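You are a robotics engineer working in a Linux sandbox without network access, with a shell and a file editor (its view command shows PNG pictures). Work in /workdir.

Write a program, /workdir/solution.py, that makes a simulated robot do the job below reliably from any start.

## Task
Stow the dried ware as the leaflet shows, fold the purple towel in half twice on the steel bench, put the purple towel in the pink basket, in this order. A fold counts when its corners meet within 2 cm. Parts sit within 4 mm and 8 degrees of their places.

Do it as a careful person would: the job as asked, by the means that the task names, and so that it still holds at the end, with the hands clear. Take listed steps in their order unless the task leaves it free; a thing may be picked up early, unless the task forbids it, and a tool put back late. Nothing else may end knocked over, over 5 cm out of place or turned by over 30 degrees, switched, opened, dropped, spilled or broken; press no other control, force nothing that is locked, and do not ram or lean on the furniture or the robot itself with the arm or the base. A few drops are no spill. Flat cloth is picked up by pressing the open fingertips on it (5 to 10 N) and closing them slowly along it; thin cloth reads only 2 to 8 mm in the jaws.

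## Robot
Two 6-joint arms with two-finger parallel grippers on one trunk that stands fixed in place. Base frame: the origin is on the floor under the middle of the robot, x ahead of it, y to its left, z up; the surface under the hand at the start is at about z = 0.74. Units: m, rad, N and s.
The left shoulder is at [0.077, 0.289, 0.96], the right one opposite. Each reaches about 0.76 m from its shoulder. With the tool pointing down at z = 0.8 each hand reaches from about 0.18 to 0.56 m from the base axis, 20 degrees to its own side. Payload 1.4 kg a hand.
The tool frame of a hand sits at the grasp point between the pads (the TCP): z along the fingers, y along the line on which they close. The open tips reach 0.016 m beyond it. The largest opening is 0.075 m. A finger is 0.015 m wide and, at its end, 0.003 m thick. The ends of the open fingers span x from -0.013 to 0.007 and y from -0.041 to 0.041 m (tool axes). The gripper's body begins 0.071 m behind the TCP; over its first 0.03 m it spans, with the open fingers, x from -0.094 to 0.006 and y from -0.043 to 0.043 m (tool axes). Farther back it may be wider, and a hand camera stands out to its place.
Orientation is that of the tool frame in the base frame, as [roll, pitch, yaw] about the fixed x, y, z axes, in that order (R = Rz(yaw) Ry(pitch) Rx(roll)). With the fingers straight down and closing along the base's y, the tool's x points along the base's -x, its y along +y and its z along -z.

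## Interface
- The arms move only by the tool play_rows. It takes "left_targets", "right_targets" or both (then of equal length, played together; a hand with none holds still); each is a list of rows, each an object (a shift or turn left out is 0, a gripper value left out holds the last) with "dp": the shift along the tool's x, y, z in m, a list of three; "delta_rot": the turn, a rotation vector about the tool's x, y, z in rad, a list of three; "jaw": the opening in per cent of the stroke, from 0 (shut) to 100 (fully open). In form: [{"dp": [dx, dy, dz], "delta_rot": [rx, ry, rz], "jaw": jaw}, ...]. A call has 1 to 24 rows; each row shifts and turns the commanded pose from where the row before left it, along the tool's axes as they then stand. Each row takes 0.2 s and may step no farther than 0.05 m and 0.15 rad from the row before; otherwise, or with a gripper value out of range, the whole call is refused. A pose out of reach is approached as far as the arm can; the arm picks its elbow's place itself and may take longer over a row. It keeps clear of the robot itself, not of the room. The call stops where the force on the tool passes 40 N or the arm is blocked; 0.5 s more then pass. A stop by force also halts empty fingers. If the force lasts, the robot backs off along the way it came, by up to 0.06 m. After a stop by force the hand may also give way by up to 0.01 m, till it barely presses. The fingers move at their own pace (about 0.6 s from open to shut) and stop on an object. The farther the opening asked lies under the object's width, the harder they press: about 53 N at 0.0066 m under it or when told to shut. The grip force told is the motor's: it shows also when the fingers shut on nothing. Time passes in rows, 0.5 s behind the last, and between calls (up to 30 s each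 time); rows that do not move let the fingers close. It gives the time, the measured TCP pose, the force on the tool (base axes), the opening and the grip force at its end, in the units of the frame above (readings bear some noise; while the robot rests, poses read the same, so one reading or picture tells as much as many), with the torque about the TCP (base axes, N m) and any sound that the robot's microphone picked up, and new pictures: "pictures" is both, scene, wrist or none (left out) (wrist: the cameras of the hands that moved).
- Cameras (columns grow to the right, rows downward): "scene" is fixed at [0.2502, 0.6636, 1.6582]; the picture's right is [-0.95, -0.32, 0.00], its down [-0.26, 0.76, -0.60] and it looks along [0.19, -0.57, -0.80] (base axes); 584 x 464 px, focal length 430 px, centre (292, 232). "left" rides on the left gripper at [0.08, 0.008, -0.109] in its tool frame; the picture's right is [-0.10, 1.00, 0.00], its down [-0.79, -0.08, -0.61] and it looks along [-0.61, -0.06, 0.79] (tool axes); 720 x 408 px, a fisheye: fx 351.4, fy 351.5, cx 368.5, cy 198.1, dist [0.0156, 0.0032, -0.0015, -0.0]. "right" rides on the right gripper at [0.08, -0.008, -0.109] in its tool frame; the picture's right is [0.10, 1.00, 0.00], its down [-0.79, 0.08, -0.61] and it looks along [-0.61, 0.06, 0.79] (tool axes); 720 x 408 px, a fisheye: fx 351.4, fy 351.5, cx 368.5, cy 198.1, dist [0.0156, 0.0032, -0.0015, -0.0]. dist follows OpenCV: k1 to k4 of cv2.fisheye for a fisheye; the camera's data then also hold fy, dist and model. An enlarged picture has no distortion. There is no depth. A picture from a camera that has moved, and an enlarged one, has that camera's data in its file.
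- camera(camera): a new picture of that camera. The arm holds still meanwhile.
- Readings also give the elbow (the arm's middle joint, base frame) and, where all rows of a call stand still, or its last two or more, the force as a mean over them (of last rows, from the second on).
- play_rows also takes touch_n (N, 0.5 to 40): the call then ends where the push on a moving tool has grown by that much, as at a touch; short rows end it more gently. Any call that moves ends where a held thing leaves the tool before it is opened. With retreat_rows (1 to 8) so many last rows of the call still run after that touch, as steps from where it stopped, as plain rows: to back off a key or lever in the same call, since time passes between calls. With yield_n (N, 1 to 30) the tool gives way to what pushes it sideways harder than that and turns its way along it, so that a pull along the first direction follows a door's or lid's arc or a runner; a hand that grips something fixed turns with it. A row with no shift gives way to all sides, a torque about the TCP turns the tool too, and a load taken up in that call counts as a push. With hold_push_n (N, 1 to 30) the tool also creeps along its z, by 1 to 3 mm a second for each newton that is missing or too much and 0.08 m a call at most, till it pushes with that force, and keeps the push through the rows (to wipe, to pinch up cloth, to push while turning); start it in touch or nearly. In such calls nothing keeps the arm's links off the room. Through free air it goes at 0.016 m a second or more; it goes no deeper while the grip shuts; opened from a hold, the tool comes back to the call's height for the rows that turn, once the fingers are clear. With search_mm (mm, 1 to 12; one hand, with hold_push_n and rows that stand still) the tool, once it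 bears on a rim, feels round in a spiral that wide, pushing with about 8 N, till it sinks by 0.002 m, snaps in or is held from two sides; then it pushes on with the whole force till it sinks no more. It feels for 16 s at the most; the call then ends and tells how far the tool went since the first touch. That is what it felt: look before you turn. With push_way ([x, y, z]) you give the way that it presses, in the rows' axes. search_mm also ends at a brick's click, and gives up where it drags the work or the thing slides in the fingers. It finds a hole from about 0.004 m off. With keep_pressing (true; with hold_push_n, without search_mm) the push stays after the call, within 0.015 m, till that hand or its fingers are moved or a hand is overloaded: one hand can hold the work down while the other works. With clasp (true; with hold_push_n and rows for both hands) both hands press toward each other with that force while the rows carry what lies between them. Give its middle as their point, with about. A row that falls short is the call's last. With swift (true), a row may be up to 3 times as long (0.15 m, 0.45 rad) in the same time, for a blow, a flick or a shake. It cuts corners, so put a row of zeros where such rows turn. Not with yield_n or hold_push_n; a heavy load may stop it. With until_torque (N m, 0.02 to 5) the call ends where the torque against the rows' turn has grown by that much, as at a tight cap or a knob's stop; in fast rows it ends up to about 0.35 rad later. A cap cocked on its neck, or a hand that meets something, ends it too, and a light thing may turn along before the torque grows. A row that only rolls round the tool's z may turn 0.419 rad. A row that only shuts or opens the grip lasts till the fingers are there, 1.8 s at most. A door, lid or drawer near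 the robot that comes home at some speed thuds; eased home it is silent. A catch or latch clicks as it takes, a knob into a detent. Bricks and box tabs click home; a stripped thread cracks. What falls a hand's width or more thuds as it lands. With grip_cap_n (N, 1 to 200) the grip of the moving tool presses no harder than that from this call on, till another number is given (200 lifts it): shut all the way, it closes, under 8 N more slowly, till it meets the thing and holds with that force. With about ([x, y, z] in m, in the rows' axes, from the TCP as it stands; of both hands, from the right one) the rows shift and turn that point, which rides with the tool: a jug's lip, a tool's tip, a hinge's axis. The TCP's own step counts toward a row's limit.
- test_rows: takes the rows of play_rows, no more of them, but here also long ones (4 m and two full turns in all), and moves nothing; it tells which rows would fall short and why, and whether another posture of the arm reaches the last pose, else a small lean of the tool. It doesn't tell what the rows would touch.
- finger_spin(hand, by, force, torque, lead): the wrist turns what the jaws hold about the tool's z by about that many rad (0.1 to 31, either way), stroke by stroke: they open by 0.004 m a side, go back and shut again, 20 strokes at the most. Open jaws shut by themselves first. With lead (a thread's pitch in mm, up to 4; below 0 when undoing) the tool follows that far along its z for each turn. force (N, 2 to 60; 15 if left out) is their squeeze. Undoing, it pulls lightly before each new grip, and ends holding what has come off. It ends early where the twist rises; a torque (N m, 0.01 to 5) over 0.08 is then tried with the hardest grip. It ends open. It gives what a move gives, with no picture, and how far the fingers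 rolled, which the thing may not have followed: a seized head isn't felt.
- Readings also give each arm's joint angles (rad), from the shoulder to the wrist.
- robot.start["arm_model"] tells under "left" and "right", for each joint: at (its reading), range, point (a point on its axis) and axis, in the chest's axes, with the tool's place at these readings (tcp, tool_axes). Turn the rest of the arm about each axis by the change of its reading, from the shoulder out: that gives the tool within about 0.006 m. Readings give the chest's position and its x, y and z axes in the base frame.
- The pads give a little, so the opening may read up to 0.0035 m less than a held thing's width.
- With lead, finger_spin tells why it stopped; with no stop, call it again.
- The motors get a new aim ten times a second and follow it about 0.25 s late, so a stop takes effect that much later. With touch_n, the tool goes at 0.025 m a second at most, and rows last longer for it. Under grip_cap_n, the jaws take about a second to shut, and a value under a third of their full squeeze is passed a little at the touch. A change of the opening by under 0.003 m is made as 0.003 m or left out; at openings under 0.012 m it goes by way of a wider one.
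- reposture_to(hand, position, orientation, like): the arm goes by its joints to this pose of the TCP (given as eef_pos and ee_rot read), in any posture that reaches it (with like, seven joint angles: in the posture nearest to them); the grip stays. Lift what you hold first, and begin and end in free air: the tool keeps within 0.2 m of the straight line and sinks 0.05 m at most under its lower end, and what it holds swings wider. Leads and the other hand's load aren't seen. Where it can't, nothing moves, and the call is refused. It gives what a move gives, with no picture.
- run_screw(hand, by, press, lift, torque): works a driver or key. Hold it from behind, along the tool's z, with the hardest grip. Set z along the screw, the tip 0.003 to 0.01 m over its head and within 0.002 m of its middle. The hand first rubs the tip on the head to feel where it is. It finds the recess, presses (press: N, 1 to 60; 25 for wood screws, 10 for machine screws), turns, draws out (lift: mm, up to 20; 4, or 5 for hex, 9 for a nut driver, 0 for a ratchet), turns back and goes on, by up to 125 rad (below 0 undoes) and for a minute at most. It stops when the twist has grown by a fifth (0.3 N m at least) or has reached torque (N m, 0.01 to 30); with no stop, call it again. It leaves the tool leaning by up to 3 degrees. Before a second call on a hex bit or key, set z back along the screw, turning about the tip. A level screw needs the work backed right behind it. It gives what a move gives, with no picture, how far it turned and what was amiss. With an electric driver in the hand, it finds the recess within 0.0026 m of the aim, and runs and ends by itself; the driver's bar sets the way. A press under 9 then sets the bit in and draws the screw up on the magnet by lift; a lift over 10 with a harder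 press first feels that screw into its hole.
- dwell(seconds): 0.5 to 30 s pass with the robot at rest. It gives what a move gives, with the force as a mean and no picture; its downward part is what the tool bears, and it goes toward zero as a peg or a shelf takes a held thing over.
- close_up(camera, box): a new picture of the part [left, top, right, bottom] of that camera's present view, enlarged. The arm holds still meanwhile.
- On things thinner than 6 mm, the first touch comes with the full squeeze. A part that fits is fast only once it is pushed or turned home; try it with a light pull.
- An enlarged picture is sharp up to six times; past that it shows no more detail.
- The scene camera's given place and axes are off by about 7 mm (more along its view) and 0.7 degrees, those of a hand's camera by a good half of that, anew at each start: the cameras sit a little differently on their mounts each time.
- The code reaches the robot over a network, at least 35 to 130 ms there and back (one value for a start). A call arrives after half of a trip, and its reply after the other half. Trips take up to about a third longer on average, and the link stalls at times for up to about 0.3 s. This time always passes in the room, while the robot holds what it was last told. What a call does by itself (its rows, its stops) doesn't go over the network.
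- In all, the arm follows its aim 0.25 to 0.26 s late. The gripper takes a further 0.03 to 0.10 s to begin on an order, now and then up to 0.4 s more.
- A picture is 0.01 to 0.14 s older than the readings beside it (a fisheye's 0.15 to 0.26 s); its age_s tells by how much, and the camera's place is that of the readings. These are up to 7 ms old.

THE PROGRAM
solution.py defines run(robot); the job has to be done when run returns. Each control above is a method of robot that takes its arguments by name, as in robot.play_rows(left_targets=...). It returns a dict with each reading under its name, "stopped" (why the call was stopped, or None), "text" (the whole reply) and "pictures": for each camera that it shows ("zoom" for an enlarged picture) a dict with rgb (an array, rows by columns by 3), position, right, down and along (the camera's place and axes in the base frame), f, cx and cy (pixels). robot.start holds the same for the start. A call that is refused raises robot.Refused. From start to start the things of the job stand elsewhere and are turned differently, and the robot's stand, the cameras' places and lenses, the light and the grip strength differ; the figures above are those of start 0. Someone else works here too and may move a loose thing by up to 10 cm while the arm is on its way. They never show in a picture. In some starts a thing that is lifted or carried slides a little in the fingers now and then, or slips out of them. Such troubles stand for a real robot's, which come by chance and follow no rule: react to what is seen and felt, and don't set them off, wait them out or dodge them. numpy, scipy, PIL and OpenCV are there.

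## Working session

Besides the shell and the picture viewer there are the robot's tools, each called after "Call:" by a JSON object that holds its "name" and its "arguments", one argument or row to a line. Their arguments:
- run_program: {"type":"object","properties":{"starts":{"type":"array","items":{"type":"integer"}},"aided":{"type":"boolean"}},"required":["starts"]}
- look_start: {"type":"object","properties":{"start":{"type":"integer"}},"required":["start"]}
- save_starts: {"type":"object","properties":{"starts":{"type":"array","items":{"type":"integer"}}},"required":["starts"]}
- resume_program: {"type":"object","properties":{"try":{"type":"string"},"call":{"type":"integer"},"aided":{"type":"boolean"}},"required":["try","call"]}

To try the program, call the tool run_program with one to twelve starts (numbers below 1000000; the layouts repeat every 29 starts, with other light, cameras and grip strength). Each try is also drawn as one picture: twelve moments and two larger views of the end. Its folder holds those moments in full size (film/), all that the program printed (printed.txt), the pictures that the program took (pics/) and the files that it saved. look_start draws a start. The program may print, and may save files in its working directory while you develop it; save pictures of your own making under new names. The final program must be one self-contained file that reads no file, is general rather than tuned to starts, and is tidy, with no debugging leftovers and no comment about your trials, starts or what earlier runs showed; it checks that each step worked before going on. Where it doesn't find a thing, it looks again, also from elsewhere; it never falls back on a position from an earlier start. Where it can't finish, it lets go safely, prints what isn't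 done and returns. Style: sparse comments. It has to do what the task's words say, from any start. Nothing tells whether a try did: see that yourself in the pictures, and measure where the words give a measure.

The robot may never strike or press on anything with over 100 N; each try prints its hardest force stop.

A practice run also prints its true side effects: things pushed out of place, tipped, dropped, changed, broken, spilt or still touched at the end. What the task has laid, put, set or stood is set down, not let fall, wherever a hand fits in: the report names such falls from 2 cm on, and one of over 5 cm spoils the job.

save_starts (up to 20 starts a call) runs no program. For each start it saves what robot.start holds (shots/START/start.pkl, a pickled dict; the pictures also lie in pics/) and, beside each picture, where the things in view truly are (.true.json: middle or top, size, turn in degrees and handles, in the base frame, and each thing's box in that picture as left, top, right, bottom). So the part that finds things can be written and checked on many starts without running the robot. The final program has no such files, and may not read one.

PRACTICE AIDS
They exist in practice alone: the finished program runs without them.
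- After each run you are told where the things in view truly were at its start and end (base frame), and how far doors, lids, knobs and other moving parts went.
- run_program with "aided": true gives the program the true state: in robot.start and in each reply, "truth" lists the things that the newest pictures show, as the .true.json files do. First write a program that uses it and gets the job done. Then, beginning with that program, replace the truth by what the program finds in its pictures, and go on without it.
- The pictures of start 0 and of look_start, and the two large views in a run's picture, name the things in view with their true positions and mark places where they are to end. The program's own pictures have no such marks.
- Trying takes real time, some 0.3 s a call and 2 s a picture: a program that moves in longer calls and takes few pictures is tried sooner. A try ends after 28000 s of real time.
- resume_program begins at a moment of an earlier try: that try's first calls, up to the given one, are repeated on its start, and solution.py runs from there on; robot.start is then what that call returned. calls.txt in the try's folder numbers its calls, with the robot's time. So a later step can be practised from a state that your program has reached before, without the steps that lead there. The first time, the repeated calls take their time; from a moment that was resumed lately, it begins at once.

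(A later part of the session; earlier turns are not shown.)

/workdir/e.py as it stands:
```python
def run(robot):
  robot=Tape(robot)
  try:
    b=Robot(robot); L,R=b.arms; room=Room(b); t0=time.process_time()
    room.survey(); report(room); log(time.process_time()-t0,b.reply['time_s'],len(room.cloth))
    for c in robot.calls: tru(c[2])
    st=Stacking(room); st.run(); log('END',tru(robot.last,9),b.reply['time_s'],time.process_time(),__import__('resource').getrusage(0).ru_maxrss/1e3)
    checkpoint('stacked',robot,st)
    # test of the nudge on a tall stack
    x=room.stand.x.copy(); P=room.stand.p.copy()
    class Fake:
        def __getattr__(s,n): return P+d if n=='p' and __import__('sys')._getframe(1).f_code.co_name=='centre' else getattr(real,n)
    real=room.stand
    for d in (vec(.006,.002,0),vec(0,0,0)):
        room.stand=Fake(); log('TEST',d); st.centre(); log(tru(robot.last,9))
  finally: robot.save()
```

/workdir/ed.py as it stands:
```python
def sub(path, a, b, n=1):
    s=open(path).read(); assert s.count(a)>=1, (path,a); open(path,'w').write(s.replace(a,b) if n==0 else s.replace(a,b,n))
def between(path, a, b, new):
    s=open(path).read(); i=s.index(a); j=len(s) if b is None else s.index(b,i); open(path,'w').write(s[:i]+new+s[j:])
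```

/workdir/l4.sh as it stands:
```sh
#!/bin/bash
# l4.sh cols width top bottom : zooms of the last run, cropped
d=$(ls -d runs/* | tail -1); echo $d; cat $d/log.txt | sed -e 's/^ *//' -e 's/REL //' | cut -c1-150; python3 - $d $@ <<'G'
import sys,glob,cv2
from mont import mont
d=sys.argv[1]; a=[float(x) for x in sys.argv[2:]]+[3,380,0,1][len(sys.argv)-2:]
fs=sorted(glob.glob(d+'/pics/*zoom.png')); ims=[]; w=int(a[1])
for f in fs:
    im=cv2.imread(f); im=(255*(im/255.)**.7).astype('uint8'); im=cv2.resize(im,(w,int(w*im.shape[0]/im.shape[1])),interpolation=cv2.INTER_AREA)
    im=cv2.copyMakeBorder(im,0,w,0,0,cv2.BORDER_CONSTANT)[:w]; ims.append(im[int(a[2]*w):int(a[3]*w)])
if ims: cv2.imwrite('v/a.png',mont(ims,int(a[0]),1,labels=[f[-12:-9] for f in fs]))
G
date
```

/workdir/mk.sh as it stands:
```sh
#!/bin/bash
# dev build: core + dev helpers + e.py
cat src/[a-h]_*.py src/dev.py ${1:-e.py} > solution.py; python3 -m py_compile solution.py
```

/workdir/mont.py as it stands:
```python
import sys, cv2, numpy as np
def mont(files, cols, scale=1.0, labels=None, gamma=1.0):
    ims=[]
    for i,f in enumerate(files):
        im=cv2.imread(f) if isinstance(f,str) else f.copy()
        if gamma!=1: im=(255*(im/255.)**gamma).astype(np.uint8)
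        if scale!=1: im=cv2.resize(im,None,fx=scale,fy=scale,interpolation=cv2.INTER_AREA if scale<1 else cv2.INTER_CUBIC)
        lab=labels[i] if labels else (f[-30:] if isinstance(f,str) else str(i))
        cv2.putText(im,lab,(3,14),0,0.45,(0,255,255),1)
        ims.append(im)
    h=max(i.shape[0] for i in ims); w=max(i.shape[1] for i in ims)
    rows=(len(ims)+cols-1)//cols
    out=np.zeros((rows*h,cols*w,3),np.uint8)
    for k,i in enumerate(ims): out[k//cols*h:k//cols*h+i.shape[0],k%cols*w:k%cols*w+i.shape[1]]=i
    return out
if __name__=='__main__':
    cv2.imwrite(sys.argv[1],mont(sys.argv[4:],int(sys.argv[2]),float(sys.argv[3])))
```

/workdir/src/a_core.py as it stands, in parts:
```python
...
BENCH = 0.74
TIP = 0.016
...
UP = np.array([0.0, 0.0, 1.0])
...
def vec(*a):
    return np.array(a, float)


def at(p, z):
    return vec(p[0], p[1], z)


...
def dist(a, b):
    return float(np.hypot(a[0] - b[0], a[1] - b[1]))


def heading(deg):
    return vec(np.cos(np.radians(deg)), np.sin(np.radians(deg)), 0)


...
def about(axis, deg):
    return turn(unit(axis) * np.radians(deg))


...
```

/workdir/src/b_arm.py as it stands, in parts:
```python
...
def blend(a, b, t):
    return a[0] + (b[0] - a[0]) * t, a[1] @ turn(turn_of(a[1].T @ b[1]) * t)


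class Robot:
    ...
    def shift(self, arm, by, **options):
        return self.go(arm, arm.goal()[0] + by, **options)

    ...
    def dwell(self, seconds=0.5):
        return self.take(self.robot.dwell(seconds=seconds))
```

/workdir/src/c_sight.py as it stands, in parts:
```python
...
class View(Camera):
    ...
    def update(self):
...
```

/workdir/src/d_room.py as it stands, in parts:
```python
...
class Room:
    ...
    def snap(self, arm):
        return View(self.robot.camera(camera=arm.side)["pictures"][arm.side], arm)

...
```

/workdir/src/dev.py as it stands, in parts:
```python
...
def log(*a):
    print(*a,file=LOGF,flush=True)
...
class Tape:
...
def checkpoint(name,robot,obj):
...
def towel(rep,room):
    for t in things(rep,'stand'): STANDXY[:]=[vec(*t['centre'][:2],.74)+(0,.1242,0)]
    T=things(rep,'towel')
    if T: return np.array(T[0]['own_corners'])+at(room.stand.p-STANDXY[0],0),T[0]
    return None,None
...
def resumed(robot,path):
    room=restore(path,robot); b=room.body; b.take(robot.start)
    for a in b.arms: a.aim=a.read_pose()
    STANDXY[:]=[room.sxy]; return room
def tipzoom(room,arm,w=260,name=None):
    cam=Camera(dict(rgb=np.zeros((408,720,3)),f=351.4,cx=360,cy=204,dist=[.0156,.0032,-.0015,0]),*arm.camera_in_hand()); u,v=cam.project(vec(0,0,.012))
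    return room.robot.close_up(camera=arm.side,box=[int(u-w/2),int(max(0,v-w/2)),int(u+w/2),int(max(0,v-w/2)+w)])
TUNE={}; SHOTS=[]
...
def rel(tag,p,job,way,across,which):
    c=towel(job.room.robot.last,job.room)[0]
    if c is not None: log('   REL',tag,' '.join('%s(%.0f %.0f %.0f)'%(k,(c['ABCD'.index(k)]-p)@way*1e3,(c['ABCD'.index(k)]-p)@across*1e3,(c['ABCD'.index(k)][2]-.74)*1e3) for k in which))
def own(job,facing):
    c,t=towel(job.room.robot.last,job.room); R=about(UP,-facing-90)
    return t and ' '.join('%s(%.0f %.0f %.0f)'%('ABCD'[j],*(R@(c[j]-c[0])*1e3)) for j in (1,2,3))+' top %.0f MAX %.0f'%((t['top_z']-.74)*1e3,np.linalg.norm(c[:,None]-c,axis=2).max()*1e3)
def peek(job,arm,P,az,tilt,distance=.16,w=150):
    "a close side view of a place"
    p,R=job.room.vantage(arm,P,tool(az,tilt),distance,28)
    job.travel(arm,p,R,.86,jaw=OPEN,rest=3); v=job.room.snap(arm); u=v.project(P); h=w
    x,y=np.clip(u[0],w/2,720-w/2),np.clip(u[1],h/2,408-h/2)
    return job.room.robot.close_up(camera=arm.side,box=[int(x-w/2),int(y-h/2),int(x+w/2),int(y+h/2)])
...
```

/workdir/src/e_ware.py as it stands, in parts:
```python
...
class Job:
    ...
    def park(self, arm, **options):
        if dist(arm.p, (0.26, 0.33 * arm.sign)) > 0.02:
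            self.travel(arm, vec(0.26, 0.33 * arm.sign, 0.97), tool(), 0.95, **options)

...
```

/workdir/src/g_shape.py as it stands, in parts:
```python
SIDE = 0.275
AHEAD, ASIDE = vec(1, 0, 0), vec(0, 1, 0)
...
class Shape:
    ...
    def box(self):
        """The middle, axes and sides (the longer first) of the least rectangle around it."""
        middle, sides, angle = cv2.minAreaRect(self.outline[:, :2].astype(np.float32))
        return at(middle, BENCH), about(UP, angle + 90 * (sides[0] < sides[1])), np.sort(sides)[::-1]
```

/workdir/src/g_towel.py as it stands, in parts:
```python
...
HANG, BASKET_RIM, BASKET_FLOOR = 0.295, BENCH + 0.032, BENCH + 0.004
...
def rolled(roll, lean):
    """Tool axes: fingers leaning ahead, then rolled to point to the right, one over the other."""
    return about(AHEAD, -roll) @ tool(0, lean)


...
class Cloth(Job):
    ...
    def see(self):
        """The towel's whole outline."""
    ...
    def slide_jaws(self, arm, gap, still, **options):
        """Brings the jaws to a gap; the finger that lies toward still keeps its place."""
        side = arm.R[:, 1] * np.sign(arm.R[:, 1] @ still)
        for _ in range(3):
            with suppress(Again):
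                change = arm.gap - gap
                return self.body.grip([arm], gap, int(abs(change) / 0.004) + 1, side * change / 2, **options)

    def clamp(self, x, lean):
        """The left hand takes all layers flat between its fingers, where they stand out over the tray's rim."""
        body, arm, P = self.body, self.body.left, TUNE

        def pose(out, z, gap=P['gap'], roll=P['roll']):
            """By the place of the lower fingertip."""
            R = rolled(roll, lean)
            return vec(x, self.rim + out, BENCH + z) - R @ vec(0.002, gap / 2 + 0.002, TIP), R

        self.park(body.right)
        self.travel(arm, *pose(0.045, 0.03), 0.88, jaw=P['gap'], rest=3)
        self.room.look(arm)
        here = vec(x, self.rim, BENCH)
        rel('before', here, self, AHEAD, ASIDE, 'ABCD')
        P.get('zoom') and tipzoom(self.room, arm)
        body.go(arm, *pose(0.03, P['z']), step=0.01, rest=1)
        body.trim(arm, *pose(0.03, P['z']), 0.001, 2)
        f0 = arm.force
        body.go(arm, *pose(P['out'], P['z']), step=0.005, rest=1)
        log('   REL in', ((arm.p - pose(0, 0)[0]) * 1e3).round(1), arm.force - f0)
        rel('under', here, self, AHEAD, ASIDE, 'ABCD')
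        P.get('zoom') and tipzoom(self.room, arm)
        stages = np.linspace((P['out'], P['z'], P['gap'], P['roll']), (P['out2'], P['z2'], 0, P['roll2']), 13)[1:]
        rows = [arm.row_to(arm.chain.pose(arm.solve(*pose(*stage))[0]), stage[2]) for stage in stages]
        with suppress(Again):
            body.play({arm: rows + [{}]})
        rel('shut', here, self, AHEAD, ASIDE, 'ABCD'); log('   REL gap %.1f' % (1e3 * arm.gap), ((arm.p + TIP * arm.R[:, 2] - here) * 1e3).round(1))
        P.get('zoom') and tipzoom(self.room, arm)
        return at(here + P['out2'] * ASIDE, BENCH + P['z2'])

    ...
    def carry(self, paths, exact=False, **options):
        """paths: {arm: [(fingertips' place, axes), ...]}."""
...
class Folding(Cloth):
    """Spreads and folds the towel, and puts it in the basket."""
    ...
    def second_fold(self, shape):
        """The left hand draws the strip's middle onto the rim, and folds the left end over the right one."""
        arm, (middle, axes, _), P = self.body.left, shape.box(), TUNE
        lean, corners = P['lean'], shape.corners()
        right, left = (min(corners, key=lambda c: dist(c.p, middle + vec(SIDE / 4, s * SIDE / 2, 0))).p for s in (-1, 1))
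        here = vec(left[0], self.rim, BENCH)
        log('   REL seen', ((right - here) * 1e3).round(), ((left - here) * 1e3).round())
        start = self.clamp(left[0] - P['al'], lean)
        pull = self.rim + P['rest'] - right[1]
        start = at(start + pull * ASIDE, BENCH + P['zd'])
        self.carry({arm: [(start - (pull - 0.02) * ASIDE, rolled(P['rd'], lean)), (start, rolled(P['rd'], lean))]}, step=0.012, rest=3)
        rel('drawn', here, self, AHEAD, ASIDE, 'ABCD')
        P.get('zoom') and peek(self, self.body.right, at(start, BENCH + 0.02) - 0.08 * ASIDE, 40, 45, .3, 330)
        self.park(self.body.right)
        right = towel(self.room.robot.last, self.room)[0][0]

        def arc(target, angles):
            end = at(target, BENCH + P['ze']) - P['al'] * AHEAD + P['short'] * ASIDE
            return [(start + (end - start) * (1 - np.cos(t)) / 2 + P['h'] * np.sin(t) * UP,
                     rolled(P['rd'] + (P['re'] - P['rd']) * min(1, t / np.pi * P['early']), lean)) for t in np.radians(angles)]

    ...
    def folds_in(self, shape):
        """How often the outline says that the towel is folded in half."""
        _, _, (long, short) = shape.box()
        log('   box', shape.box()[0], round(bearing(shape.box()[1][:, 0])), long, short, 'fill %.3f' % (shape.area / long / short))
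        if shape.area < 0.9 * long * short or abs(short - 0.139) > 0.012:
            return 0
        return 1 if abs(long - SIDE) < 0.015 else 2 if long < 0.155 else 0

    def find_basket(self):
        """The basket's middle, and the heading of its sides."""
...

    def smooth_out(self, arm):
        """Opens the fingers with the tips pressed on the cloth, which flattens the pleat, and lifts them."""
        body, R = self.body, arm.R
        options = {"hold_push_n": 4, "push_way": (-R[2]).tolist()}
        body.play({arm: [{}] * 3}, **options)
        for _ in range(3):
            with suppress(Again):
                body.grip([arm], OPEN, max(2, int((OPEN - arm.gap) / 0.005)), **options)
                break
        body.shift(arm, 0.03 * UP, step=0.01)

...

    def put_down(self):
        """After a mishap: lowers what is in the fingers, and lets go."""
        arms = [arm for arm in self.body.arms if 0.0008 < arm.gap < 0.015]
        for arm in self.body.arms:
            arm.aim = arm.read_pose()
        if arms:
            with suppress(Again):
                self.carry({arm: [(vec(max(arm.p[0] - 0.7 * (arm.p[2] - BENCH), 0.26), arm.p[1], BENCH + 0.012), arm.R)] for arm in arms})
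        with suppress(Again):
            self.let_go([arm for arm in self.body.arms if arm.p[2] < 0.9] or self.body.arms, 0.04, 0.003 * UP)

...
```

View /workdir/v/a.png

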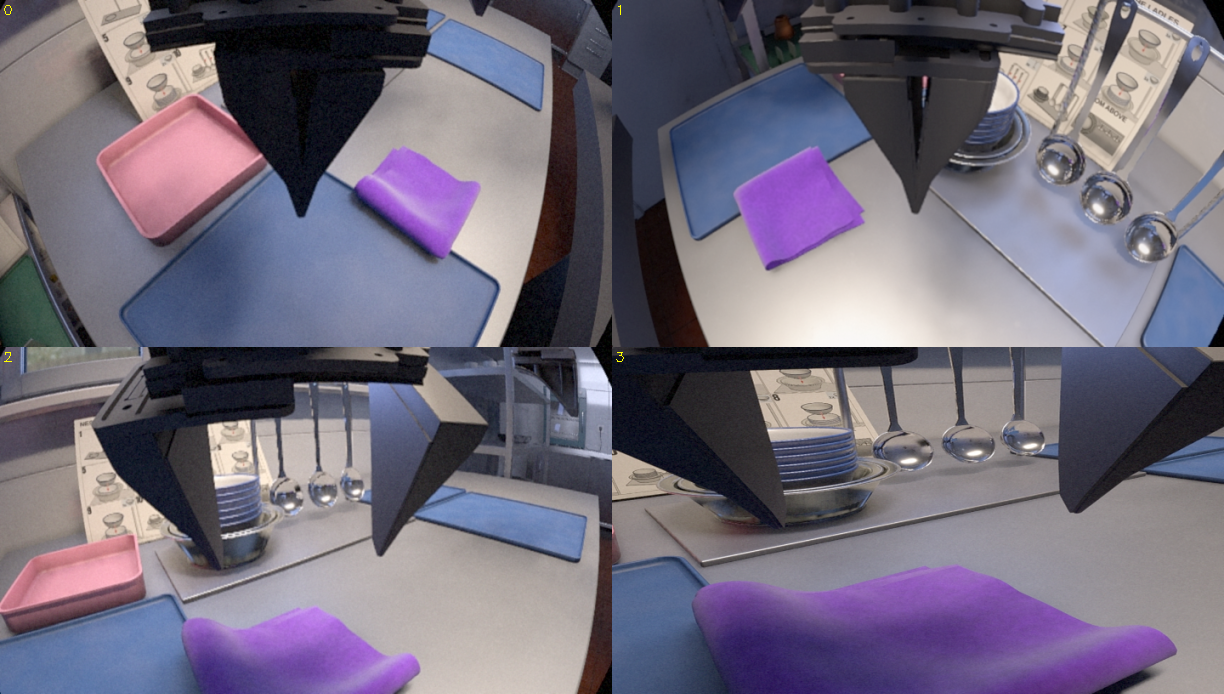

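```bash
cd /workdir; python3 - <<'E'
from ed import *
f='src/g_towel.py'
between(f,"    def smooth_out(","    def put_down(",'''    def stow(self, shape, basket, facing):
        """Takes the folded towel by its spine, and lays it in the basket with the open side trailing."""
        arm, body, P = self.body.left, self.body, TUNE
        lean, way = P['lean3'], heading(facing)
        log('CYC before', own(self, -90))
        start = self.clamp(shape.box()[0][0], lean, P['C2'])
        R = rolled(P['C2']['roll2'], lean)
        log('CYC shut  ', own(self, -90))
        self.carry({arm: [(start + vec(0, -0.01, 0.04), R), (start + vec(0, -0.04, 0.11), R), (at(start - 0.04 * ASIDE, BENCH + 0.19), R)]}, step=0.015)
        log('CYC up    ', own(self, -90))
        P.get('zoom') and tipzoom(self.room, arm, 400)
        R, low = (about(UP, 90 + facing) @ rolled(roll, lean) for roll in (P['r3'], P['r4']))
        self.carry({arm: [(at(basket - 0.2 * way, BENCH + 0.19), R), (at(basket + P['x0'] * way, BENCH + 0.19), R)]}, step=0.025, angle=0.09, rest=4)
        rel('over', basket, self, way, np.cross(UP, way), 'ABCD')
        self.carry({arm: [(at(basket + x * way, BASKET_FLOOR + z), blend((basket, R), (basket, low), t)[1]) for x, z, t in P['path']]}, True, step=0.01)
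        rel('down', basket, self, way, np.cross(UP, way), 'ABCD')
        log('CYC down  ', own(self, facing))
        P.get('zoom') and tipzoom(self.room, arm, 400)
        self.slide_jaws(arm, P['g3'], -UP)
        log('CYC open  ', own(self, facing))
        body.shift(arm, -P['s3'] * way, step=0.005)
        body.shift(arm, -0.07 * arm.R[:, 2] + 0.02 * UP, step=0.012)
        rel('left', basket, self, way, np.cross(UP, way), 'ABCD')
        log('CYC after ', own(self, facing))
        self.last_seen = basket

''')
sub(f,"def clamp(self, x, lean):","def clamp(self, x, lean, P):")
sub(f,"body, arm, P = self.body, self.body.left, TUNE\n\n        def pose","body, arm = self.body, self.body.left\n\n        def pose")
sub(f,"self.clamp(left[0] - P['al'], lean)","self.clamp(left[0] - P['al'], lean, P['C1'])")
sub(f,"end = at(target, BENCH + P['ze']) - P['al'] * AHEAD","end = at(target, BENCH + P['ze']) + (P['dx'] - P['al']) * AHEAD")
E
cat > e6.py <<'E'
F=dict(zoom=0,over=.016,y1=.0045,C1=dict(gap=.05,roll=62,roll2=50,z=.0065,z2=.013,out=.008,out2=.005),
 lean=20,al=.06,rest=-.114,zd=.022,rd=50,ze=.025,short=.024,dx=.012,h=.105,re=-20,early=1.3,g2=.03,b2=.005,s2=.02,u2=.01,
 C2=dict(zoom=1,gap=.065,roll=65,roll2=58,z=.0065,z2=.018,out=.008,out2=.002),lean3=15,r3=50,r4=38,x0=.06,path=[(.06,.135,0),(.04,.1,0),(.0,.055,.5),(-.025,.02,1),(-.033,.011,1)],g3=.04,s3=.012)
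def run(robot):
  robot=Tape(robot); TUNE.update(F)
  try:
    room=resumed(robot,'/workdir/runs/059_start1/room.ck'); b=room.body; job=Folding(room); job.last_seen=vec(.37,.03,BENCH)
    basket,facing=job.find_basket(); log(basket,facing)
    job.second_fold(job.see()); shape=job.see(); job.folds_in(shape); job.park(b.right); job.park(b.left); b.dwell(); checkpoint('room',robot,room)
    TUNE['zoom']=1
    job.stow(shape,basket,facing)
    peek(job,b.left,basket,0,45,.3,330)
  except (Again,GiveUp) as e: log('END',e,b.reply['text'][b.reply['text'].find('hand out')-6:][:200])
E
./mk.sh e6.py
```

```text
(no output)
```

Call:
{"name": "resume_program", "arguments": {
  "try": "059_start1",
  "call": 477,
  "aided": true
}}

```text
start 1: the program ran to its end; ended at 846 s after 52 calls; force stops 0; side effects: none; picture: runs/061_start1/film.png
truly, at the start (base frame, m): ware stand middle [0.645, -0.081, 0.881], turned -90.0 degrees; large nesting basin middle [0.472, -0.532, 0.773], turned -90.0 degrees; small nesting basin middle [0.315, -0.395, 0.77], turned -90.0 degrees; blue-rimmed rice bowl middle [0.4, 0.31, 0.771], turned -90.0 degrees; blue-rimmed rice bowl middle [0.289, 0.411, 0.771], turned -90.0 degrees; blue-rimmed rice bowl middle [0.289, 0.209, 0.771], turned -90.0 degrees; blue-rimmed rice bowl middle [0.511, 0.411, 0.771], turned -90.0 degrees; blue-rimmed rice bowl middle [0.511, 0.209, 0.771], turned -90.0 degrees; blue-rimmed rice bowl middle [0.29, -0.568, 0.771], turned -90.0 degrees; short ladle middle [0.629, -0.47, 0.753], turned -90.0 degrees; short ladle middle [0.685, -0.51, 0.753], turned 90.0 degrees; short ladle middle [0.741, -0.47, 0.753], turned -90.0 degrees; purple towel middle [0.362, -0.088, 0.755],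 its own corners [[0.415, -0.128, 0.741], [0.387, -0.032, 0.741], [0.278, 0.004, 0.742], [0.32, -0.244, 0.745]], 45% lying open; steel bench top [0.62, -0.28, 0.74], turned -90.0 degrees; ware basket top [0.685, 0.272, 0.744], turned -93.0 degrees; blue draining tray middle [0.4, -0.47, 0.745], turned -90.0 degrees
truly, at the end (base frame, m): ware stand middle [0.645, -0.08, 0.881], turned -90.0 degrees; large nesting basin middle [0.645, 0.044, 0.777], turned 4.0 degrees; small nesting basin middle [0.645, 0.043, 0.778], turned 51.0 degrees; blue-rimmed rice bowl middle [0.646, 0.045, 0.792], turned 158.0 degrees; blue-rimmed rice bowl middle [0.646, 0.045, 0.821], turned 155.0 degrees; blue-rimmed rice bowl middle [0.646, 0.045, 0.812], turned 42.0 degrees; blue-rimmed rice bowl middle [0.646, 0.045, 0.801], turned -135.0 degrees; blue-rimmed rice bowl middle [0.646, 0.045, 0.782], turned -22.0 degrees; blue-rimmed rice bowl middle [0.646, 0.045, 0.831], turned 87.0 degrees; short ladle middle [0.69, -0.093, 0.895], turned 4.0 degrees; short ladle middle [0.685, -0.173, 0.895], turned 3.0 degrees; short ladle middle [0.685, -0.253, 0.895], turned 6.0 degrees; purple towel middle [0.699, 0.273, 0.761], its own corners [[0.713, 0.318, 0.745], [0.74, 0.344, 0.749], [0.749, 0.347, 0.746], [0.742, 0.336, 0.745]], 22% lying open; steel bench top [0.62, -0.28, 0.74], turned -90.0 degrees; ware basket top [0.685, 0.272, 0.744], turned -93.0 degrees; pink basket middle [0.685, 0.272, 0.757], turned -93.0 degrees
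```

```bash
cd /workdir; ./l4.sh 3 400 0 1
```

```text
runs/061_start1
basket [0.6735 0.2743 0.74  ] 176.36759185773377 [0.2102 0.2066] 0.7633587786259542
basket [0.6707 0.2746 0.74  ] 176.60771179181557 [0.2151 0.2058] 0.8391959798994975
[0.6707 0.2746 0.74  ] -3.392288208184425
761.1 see 423 -110 2 | 440 157 14 | 452 160 23 | 429 -113 9 open 0.51 top 32 gap 0.0 0.0
GAPS AD(6 -3 7) BC(12 3 9)
seen [ -23. -268.    3.] [ 0. -1.  3.]
before A(30 -267 2) B(47 0 14) C(59 3 23) D(36 -270 9)
in [1.8 8.5 6.8] [-1.   0.9  2.1]
under A(30 -267 2) B(47 0 14) C(59 3 23) D(36 -270 9)
shut A(30 -267 2) B(47 0 15) C(60 3 21) D(36 -270 9)
gap 3.3 [ 3.4  2.1 18.3]
drawn A(-16 -111 1) B(-12 161 13) C(2 163 19) D(-10 -113 9)
top A(-18 -106 1) B(-12 42 126) C(1 18 131) D(-12 -108 9)
789.7   carried 435 51 1 | 437 67 21 | 450 58 19 | 442 49 6 open 0.27 top 37 gap 3.0 0.0
tips A(41 -18 1) B(43 -2 21) C(56 -11 19) D(48 -20 6)
open A(-2 6 1) B(2 18 14) C(14 10 6) D(6 4 5)
out A(-2 6 1) B(2 18 14) C(14 10 6) D(6 4 5)
798.0 see 435 52 1 | 439 64 14 | 451 56 6 | 443 50 5 open 0.27 top 29 gap 0.0 0.0
GAPS AB(4 12 13) AC(16 4 5) AD(8 -2 4) BC(12 -8 -8) BD(4 -14 -9) CD(-8 -6 -1)
box [0.3785 0.1182 0.74  ] 177 0.15091350674629211 0.1316351294517517 fill 0.947
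checkpoint room 29
CYC before B(4 12 13) C(16 4 5) D(8 -2 4) top 29 MAX 18
before A(56 -105 1) B(60 -93 14) C(72 -101 6) D(64 -107 5)
in [2.5 8.4 5.8] [-0.5  0.5 -0.7]
under A(57 -108 1) B(60 -95 14) C(72 -103 6) D(64 -110 5)
shut A(56 -120 1) B(61 -102 14) C(72 -112 6) D(64 -122 5)
gap 4.0 [ 2.3  0.  21.3]
CYC shut   B(5 18 13) C(16 8 5) D(8 -2 4) top 40 MAX 23
CYC up     B(18 -55 49) C(25 -34 30) D(19 -31 -3) top 195 MAX 76
over A(29 48 53) B(96 69 101) C(75 77 82) D(63 69 46)
834.6   carried 701 320 6 | 751 337 13 | 755 340 5 | 732 338 5 open 0.21 top 41 gap 3.6 0.0
down A(27 47 6) B(73 69 13) C(78 71 5) D(56 67 5)
CYC down   B(22 -46 7) C(24 -51 -1) D(20 -29 -1) top 41 MAX 56
CYC open   B(25 -35 6) C(28 -39 2) D(20 -29 0) top 45 MAX 49
left A(27 47 5) B(53 75 9) C(61 78 6) D(55 67 5)
CYC after  B(28 -25 4) C(31 -34 1) D(20 -28 0) top 45 MAX 46
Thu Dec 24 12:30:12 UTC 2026
```

View /workdir/v/a.png

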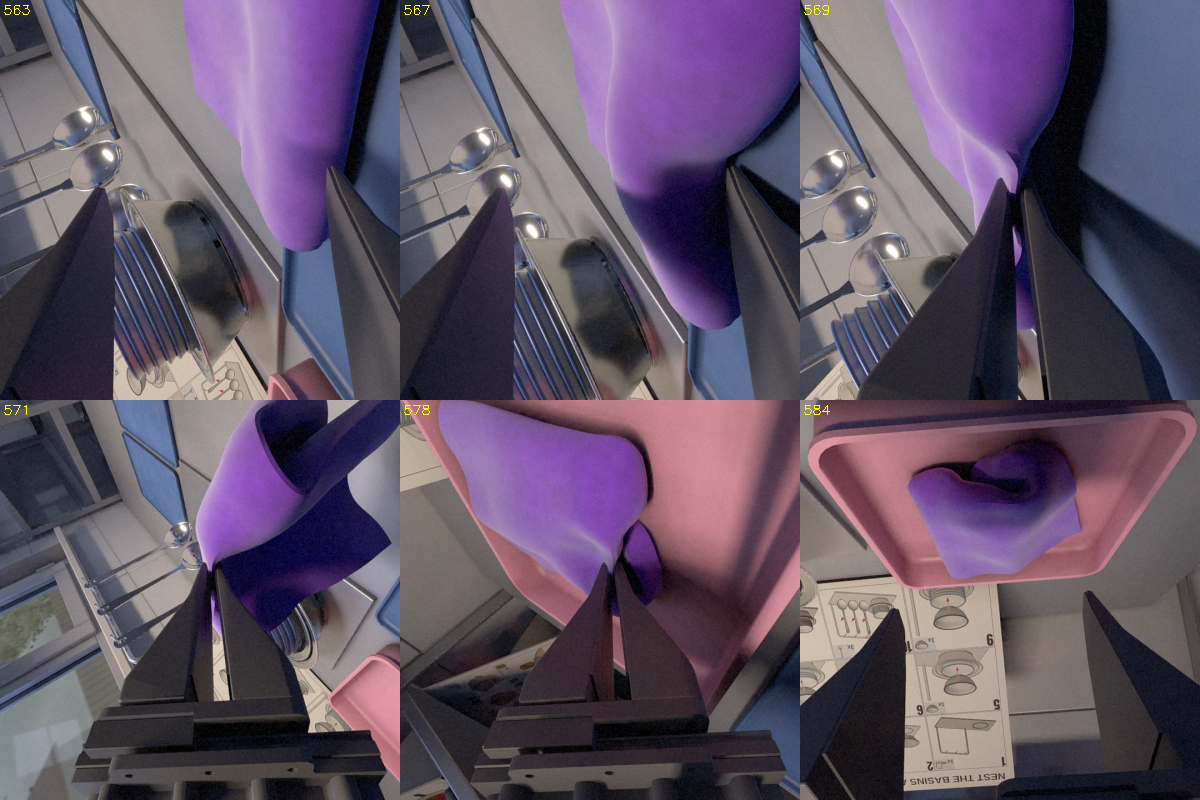

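```bash
cd /workdir; cp src/g_towel.py old_g_towel_R1.py; python3 - <<'E'
from ed import *
f='src/g_towel.py'
between(f,"    def second_fold(","    def folds_in(",'''    def second_fold(self, shape):
        """The left hand hangs the strip by its left end, lays the other end on the rim, and folds it back."""
        arm, (middle, axes, _), P = self.body.left, shape.box(), TUNE
        lean, corners = P['lean'], shape.corners()
        left = min(corners, key=lambda c: dist(c.p, middle + vec(SIDE / 4, SIDE / 2, 0))).p
        here = vec(left[0] - P['al'], self.rim, BENCH)
        start = self.clamp(here[0], lean, P['C1'])
        pose = lambda y, z, roll: (here + vec(0, y, z), rolled(roll, lean))
        self.carry({arm: [pose(-0.005, 0.05, 50), pose(-0.03, 0.15, 40), pose(-0.03, 0.295, P['rh'])]}, step=0.02, rest=0)
        self.carry({arm: [pose(P['yh'], 0.295, P['rh'])]}, step=0.015, rest=6)
        rel('hung', here, self, AHEAD, ASIDE, 'ABCD')
        P.get('zoom') and peek(self, self.body.right, here + vec(0, P['yh'], 0.14), 40, 70, .4, 400)
        self.carry({arm: [pose(P['yh'] - 0.252 * np.sin(t), 0.006 + 0.25 * np.cos(t), P['rh'] + (P['rl'] - P['rh']) * t / 1.1)
                          for t in np.radians([8, 22, 36, 50, 64])]}, step=0.015, rest=3)
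        rel('laid', here, self, AHEAD, ASIDE, 'ABCD')
        P.get('zoom') and peek(self, self.body.right, here + vec(0, -0.04, 0.04), 40, 50, .35, 300)
        self.room.snap(arm)
        c = towel(self.room.robot.last, self.room)[0]
        self.body.shift(arm, min(0, self.rim + P['rest'] - c[3][1]) * ASIDE, step=0.008, rest=2)
        rel('drawn', here, self, AHEAD, ASIDE, 'ABCD')
        self.park(self.body.right)
        c = towel(self.room.robot.last, self.room)[0]
        end = at(c[3], BENCH + P['ze']) + vec(P['dx'] - P['al'], -P['short'], 0)
        self.carry({arm: [(end + vec(0, y, z), rolled(roll, lean)) for y, z, roll in P['back']]}, True, step=0.012)
        rel('tips', arm.p + TIP * arm.R[:, 2], self, AHEAD, ASIDE, 'ABCD')
        P.get('zoom') and tipzoom(self.room, arm, 400)
        self.slide_jaws(arm, P['g2'], -UP)
        rel('open', here, self, AHEAD, ASIDE, 'ABCD')
        self.body.shift(arm, P['s2'] * ASIDE + P['u2'] * UP, step=0.005)
        rel('out', here, self, AHEAD, ASIDE, 'ABCD')
        P.get('zoom') and tipzoom(self.room, arm, 300)
        self.body.shift(arm, 0.05 * UP + 0.02 * ASIDE, step=0.015)
        self.last_seen = here - SIDE / 4 * ASIDE

''')
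E
cat > e6.py <<'E'
F=dict(zoom=1,over=.016,y1=.0045,C1=dict(gap=.05,roll=62,roll2=50,z=.0065,z2=.013,out=.008,out2=.005),
 lean=20,al=.055,rh=30,rl=10,yh=.1,rest=.018,ze=.026,short=.008,dx=0,back=[(-.115,.085,20),(-.07,.07,35),(-.03,.05,50),(0,.022,52),(0,0,52)],g2=.025,s2=.02,u2=.002,
 C2=dict(zoom=1,gap=.065,roll=65,roll2=58,z=.0065,z2=.018,out=.008,out2=.002),lean3=15,r3=50,r4=38,x0=.06,path=[(.06,.135,0),(.04,.1,0),(.0,.055,.5),(-.025,.02,1),(-.033,.011,1)],g3=.04,s3=.012)
def run(robot):
  robot=Tape(robot); TUNE.update(F)
  try:
    room=resumed(robot,'/workdir/runs/059_start1/room.ck'); b=room.body; job=Folding(room); job.last_seen=vec(.37,.03,BENCH)
    job.second_fold(job.see()); shape=job.see(); job.folds_in(shape); job.park(b.right); job.park(b.left); b.dwell(); checkpoint('room',robot,room)
    peek(job,b.left,shape.middle,-30,35,.25,330)
  except (Again,GiveUp) as e: log('END',e,b.reply['text'][b.reply['text'].find('hand out')-6:][:200])
E
./mk.sh e6.py
```

```text
(no output)
```

Call:
{"name": "resume_program", "arguments": {
  "try": "059_start1",
  "call": 477,
  "aided": true
}}

```text
start 1: the program ran to its end; ended at 823 s after 43 calls; force stops 0; side effects: none; picture: runs/062_start1/film.png
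truly, at the start (base frame, m): ware stand middle [0.645, -0.081, 0.881], turned -90.0 degrees; large nesting basin middle [0.472, -0.532, 0.773], turned -90.0 degrees; small nesting basin middle [0.315, -0.395, 0.77], turned -90.0 degrees; blue-rimmed rice bowl middle [0.4, 0.31, 0.771], turned -90.0 degrees; blue-rimmed rice bowl middle [0.289, 0.411, 0.771], turned -90.0 degrees; blue-rimmed rice bowl middle [0.289, 0.209, 0.771], turned -90.0 degrees; blue-rimmed rice bowl middle [0.511, 0.411, 0.771], turned -90.0 degrees; blue-rimmed rice bowl middle [0.511, 0.209, 0.771], turned -90.0 degrees; blue-rimmed rice bowl middle [0.29, -0.568, 0.771], turned -90.0 degrees; short ladle middle [0.629, -0.47, 0.753], turned -90.0 degrees; short ladle middle [0.685, -0.51, 0.753], turned 90.0 degrees; short ladle middle [0.741, -0.47, 0.753], turned -90.0 degrees; purple towel middle [0.362, -0.088, 0.755], its own corners [[0.415, -0.128, 0.741], [0.387, -0.032, 0.741], [0.278, 0.004, 0.742], [0.32, -0.244, 0.745]], 45% lying open; steel bench top [0.62, -0.28, 0.74], turned -90.0 degrees; ware basket top [0.685, 0.272, 0.744], turned -93.0 degrees; blue draining tray middle [0.4, -0.47, 0.745], turned -90.0 degrees
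truly, at the end (base frame, m): ware stand middle [0.645, -0.08, 0.881], turned -90.0 degrees; large nesting basin middle [0.645, 0.044, 0.777], turned 4.0 degrees; small nesting basin middle [0.645, 0.043, 0.778], turned 51.0 degrees; blue-rimmed rice bowl middle [0.646, 0.045, 0.792], turned 158.0 degrees; blue-rimmed rice bowl middle [0.646, 0.045, 0.821], turned 155.0 degrees; blue-rimmed rice bowl middle [0.646, 0.045, 0.812], turned 42.0 degrees; blue-rimmed rice bowl middle [0.646, 0.045, 0.801], turned -135.0 degrees; blue-rimmed rice bowl middle [0.646, 0.045, 0.782], turned -22.0 degrees; blue-rimmed rice bowl middle [0.646, 0.045, 0.831], turned 87.0 degrees; short ladle middle [0.69, -0.093, 0.895], turned 4.0 degrees; short ladle middle [0.685, -0.173, 0.895], turned 3.0 degrees; short ladle middle [0.685, -0.253, 0.895], turned 6.0 degrees; purple towel middle [0.408, 0.137, 0.755], its own corners [[0.472, 0.212, 0.746], [0.46, 0.202, 0.751], [0.473, 0.201, 0.76], [0.475, 0.199, 0.745]], 26% lying open; steel bench top [0.62, -0.28, 0.74], turned -90.0 degrees; ware basket top [0.685, 0.272, 0.744], turned -93.0 degrees; blue draining tray middle [0.4, 0.307, 0.745], turned -90.0 degrees
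```

```bash
cd /workdir; ./l4.sh 3 400 0 1
```

```text
runs/062_start1
754.8 see 422 -110 2 | 439 157 14 | 451 160 23 | 428 -113 9 open 0.51 top 32 gap 0.0 0.0
GAPS AD(6 -3 7) BC(12 3 9)
before A(24 -266 2) B(41 1 14) C(53 4 23) D(30 -269 9)
in [1.7 7.7 8. ] [ 0.  -0.7 -0.6]
under A(24 -266 2) B(41 0 15) C(53 3 24) D(30 -269 9)
shut A(24 -266 2) B(41 3 14) C(53 3 27) D(30 -270 9)
gap 3.0 [ 4.4  1.2 20.1]
hung A(71 92 24) B(41 112 290) C(54 89 305) D(62 67 28)
laid A(62 76 15) B(42 -118 115) C(56 -140 117) D(56 51 5)
drawn A(60 58 6) B(44 -161 118) C(57 -172 118) D(63 45 5)
802.8   carried 459 214 7 | 447 204 14 | 461 203 21 | 462 201 5 open 0.26 top 36 gap 3.0 74.9
tips A(49 20 7) B(35 10 14) C(50 9 23) D(52 7 5)
open A(60 58 6) B(47 48 15) C(62 46 20) D(64 45 5)
out A(61 58 6) B(49 48 11) C(62 47 20) D(64 45 5)
813.7 see 459 214 6 | 447 204 11 | 460 203 20 | 462 201 5 open 0.26 top 37 gap 0.0 0.0
GAPS AB(-12 -10 5) AC(1 -11 14) AD(3 -13 -1) BC(13 -1 9) BD(15 -3 -6) CD(2 -2 -15)
box [0.3928 0.1432 0.74  ] 0 0.1438656896352768 0.1380147933959961 fill 0.924
checkpoint room 40
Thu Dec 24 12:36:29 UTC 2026
```

View /workdir/v/a.png

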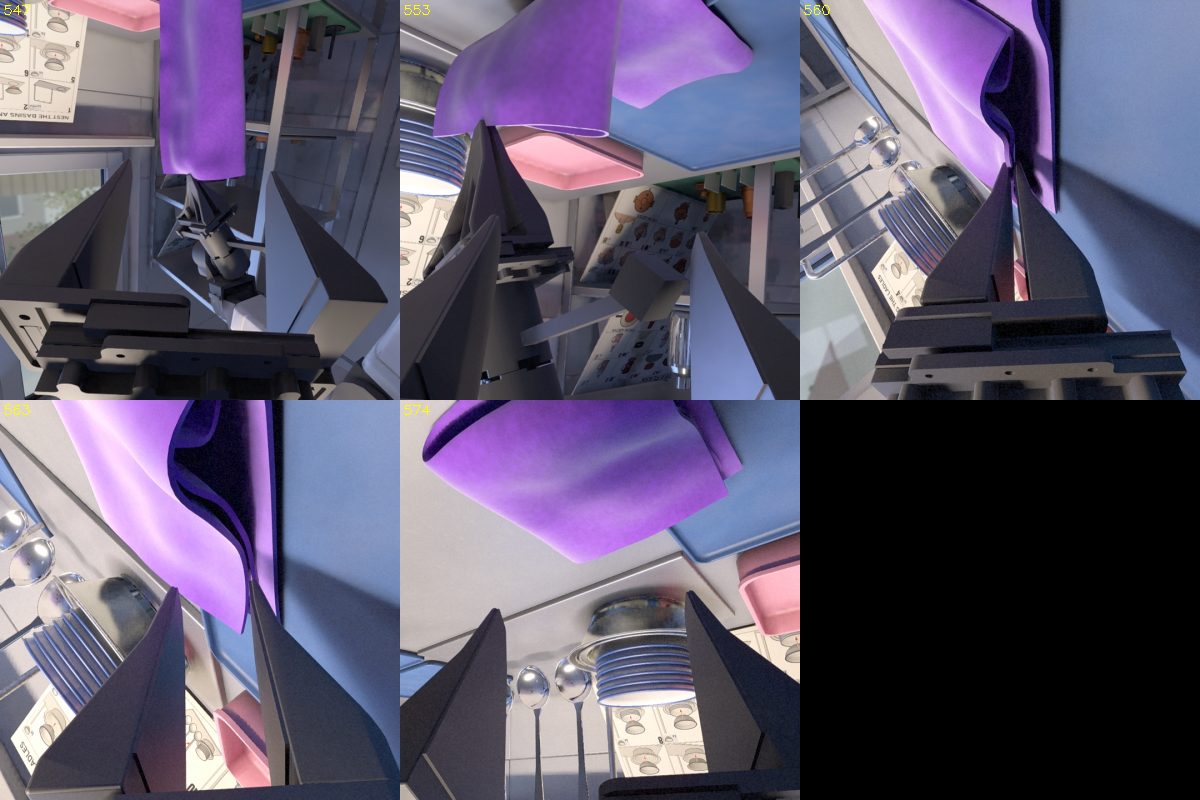

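```bash
cd /workdir; python3 - <<'E'
from ed import *
f='src/g_towel.py'
between(f,"        self.carry({arm: [pose(P['yh'] - 0.252","        rel('laid'",'''        self.carry({arm: [pose(*stage) for stage in P['lay']]}, step=0.015, rest=3)
''')
sub(f,"start = self.clamp(shape.box()[0][0], lean, P['C2'])","start = self.clamp(towel(self.room.robot.last, self.room)[0][3][0] - P['al3'], lean, P['C2'])")
sub(f,"self.carry({arm: [(at(basket - 0.2 * way","basket = basket + (SIDE / 4 - P['al3']) * np.cross(UP, way)\n        self.carry({arm: [(at(basket - 0.2 * way")
E
cat > e6.py <<'E'
F=dict(zoom=0,over=.016,y1=.0045,C1=dict(gap=.05,roll=62,roll2=50,z=.0065,z2=.013,out=.008,out2=.005),
 lean=20,al=.055,rh=30,yh=.08,lay=[(.045,.255,28),(-.02,.225,26),(-.08,.19,24),(-.14,.14,22),(-.19,.1,20)],rest=.02,ze=.03,short=.006,dx=.003,back=[(-.115,.085,20),(-.07,.07,35),(-.03,.05,50),(0,.022,52),(0,0,52)],g2=.025,s2=.02,u2=.002,
 al3=.045,C2=dict(zoom=1,gap=.06,roll=65,roll2=55,z=.0065,z2=.014,out=.008,out2=.005),lean3=15,r3=50,r4=38,x0=.06,path=[(.06,.135,0),(.04,.1,0),(.0,.055,.5),(-.025,.02,1),(-.033,.011,1)],g3=.03,s3=.016)
def run(robot):
  robot=Tape(robot); TUNE.update(F)
  try:
    room=resumed(robot,'/workdir/runs/059_start1/room.ck'); b=room.body; job=Folding(room); job.last_seen=vec(.37,.03,BENCH)
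    basket,facing=vec(.68,.2746,BENCH),-3.4
    job.second_fold(job.see()); shape=job.see(); job.folds_in(shape); job.park(b.right); job.park(b.left); b.dwell(); checkpoint('room',robot,room)
    TUNE['zoom']=1
    job.stow(shape,basket,facing)
    peek(job,b.left,basket,0,45,.3,330)
  except (Again,GiveUp) as e: log('END',e,b.reply['text'][b.reply['text'].find('hand out')-6:][:200])
E
./mk.sh e6.py
```

```text
(no output)
```

Call:
{"name": "resume_program", "arguments": {
  "try": "059_start1",
  "call": 477,
  "aided": true
}}

```text
start 1: the program ran to its end; ended at 850 s after 53 calls; force stops 0; side effects: none; picture: runs/063_start1/film.png
truly, at the start (base frame, m): ware stand middle [0.645, -0.081, 0.881], turned -90.0 degrees; large nesting basin middle [0.472, -0.532, 0.773], turned -90.0 degrees; small nesting basin middle [0.315, -0.395, 0.77], turned -90.0 degrees; blue-rimmed rice bowl middle [0.4, 0.31, 0.771], turned -90.0 degrees; blue-rimmed rice bowl middle [0.289, 0.411, 0.771], turned -90.0 degrees; blue-rimmed rice bowl middle [0.289, 0.209, 0.771], turned -90.0 degrees; blue-rimmed rice bowl middle [0.511, 0.411, 0.771], turned -90.0 degrees; blue-rimmed rice bowl middle [0.511, 0.209, 0.771], turned -90.0 degrees; blue-rimmed rice bowl middle [0.29, -0.568, 0.771], turned -90.0 degrees; short ladle middle [0.629, -0.47, 0.753], turned -90.0 degrees; short ladle middle [0.685, -0.51, 0.753], turned 90.0 degrees; short ladle middle [0.741, -0.47, 0.753], turned -90.0 degrees; purple towel middle [0.362, -0.088, 0.755], its own corners [[0.415, -0.128, 0.741], [0.387, -0.032, 0.741], [0.278, 0.004, 0.742], [0.32, -0.244, 0.745]], 45% lying open; steel bench top [0.62, -0.28, 0.74], turned -90.0 degrees; ware basket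 top [0.685, 0.272, 0.744], turned -93.0 degrees; blue draining tray middle [0.4, -0.47, 0.745], turned -90.0 degrees
truly, at the end (base frame, m): ware stand middle [0.645, -0.08, 0.881], turned -90.0 degrees; large nesting basin middle [0.645, 0.044, 0.777], turned 4.0 degrees; small nesting basin middle [0.645, 0.043, 0.778], turned 51.0 degrees; blue-rimmed rice bowl middle [0.646, 0.045, 0.792], turned 158.0 degrees; blue-rimmed rice bowl middle [0.646, 0.045, 0.821], turned 155.0 degrees; blue-rimmed rice bowl middle [0.646, 0.045, 0.812], turned 42.0 degrees; blue-rimmed rice bowl middle [0.646, 0.045, 0.801], turned -135.0 degrees; blue-rimmed rice bowl middle [0.646, 0.045, 0.782], turned -22.0 degrees; blue-rimmed rice bowl middle [0.646, 0.045, 0.831], turned 87.0 degrees; short ladle middle [0.69, -0.093, 0.895], turned 4.0 degrees; short ladle middle [0.685, -0.173, 0.895], turned 3.0 degrees; short ladle middle [0.685, -0.253, 0.895], turned 6.0 degrees; purple towel middle [0.714, 0.28, 0.754], its own corners [[0.64, 0.342, 0.748], [0.654, 0.34, 0.751], [0.655, 0.351, 0.758], [0.653, 0.344, 0.745]], 26% lying open; steel bench top [0.62, -0.28, 0.74], turned -90.0 degrees; ware basket top [0.685, 0.272, 0.744], turned -93.0 degrees; pink basket middle [0.685, 0.272, 0.757], turned -93.0 degrees
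```

```bash
cd /workdir; ./l4.sh 3 400 0 1
```

```text
runs/063_start1
754.8 see 422 -110 2 | 439 157 14 | 451 160 23 | 428 -113 9 open 0.51 top 32 gap 0.0 0.0
GAPS AD(6 -3 7) BC(12 3 9)
before A(24 -266 2) B(41 1 14) C(53 4 23) D(30 -269 9)
in [1.6 9.1 7.6] [ 0.1  3.3 -2.6]
under A(24 -266 2) B(41 0 15) C(53 3 23) D(30 -269 9)
shut A(24 -266 2) B(41 3 14) C(53 3 26) D(30 -270 9)
gap 2.6 [ 4.   1.5 19.3]
hung A(74 80 27) B(43 89 292) C(55 66 306) D(66 48 29)
laid A(70 26 9) B(44 -191 103) C(57 -202 106) D(73 13 6)
drawn A(70 26 9) B(44 -191 103) C(57 -202 106) D(73 13 6)
792.2   carried 468 182 15 | 462 169 23 | 475 166 29 | 471 169 9 open 0.27 top 46 gap 2.6 0.0
tips A(45 18 14) B(37 5 23) C(50 2 31) D(47 6 8)
open A(70 26 14) B(64 13 22) C(77 10 28) D(72 14 9)
out A(70 26 12) B(65 13 18) C(77 10 29) D(72 13 7)
802.8 see 468 182 12 | 463 169 18 | 475 166 29 | 470 169 7 open 0.27 top 46 gap 0.0 0.0
GAPS AB(-5 -13 6) AC(7 -16 17) AD(2 -13 -5) BC(12 -3 11) BD(7 0 -11) CD(-5 3 -22)
box [0.4012 0.1154 0.74  ] 176 0.1501760631799698 0.13762515783309937 fill 0.909
checkpoint room 30
CYC before B(-5 -13 6) C(7 -16 17) D(2 -13 -5) top 46 MAX 24
before A(43 26 12) B(38 13 18) C(50 10 29) D(45 13 7)
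in [1.3 8.5 7.4] [ 1.8 -1.  -2.8]
under A(43 25 16) B(38 12 19) C(50 9 29) D(45 13 8)
shut A(43 21 29) B(38 7 28) C(50 5 35) D(44 14 16)
gap 5.3 [ 3.5  2.6 21. ]
CYC shut   B(-5 -14 -1) C(7 -16 6) D(1 -7 -13) top 47 MAX 22
CYC up     B(-5 -12 -3) C(7 -16 4) D(2 -7 -9) top 203 MAX 18
over A(47 46 209) B(60 43 204) C(67 54 212) D(55 48 199)
839.5   carried 642 344 33 | 655 341 29 | 657 350 37 | 644 345 16 open 0.25 top 37 gap 5.0 0.0
down A(-43 44 32) B(-31 40 28) C(-29 51 36) D(-40 45 16)
CYC down   B(-3 -12 -4) C(8 -14 4) D(1 -3 -16) top 36 MAX 24
CYC open   B(-1 -12 -5) C(10 -11 -3) D(1 -8 -15) top 32 MAX 17
left A(-57 43 8) B(-43 42 11) C(-42 53 18) D(-44 45 5)
CYC after  B(-1 -14 3) C(10 -14 10) D(3 -13 -3) top 32 MAX 20
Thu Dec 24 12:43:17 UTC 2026
```

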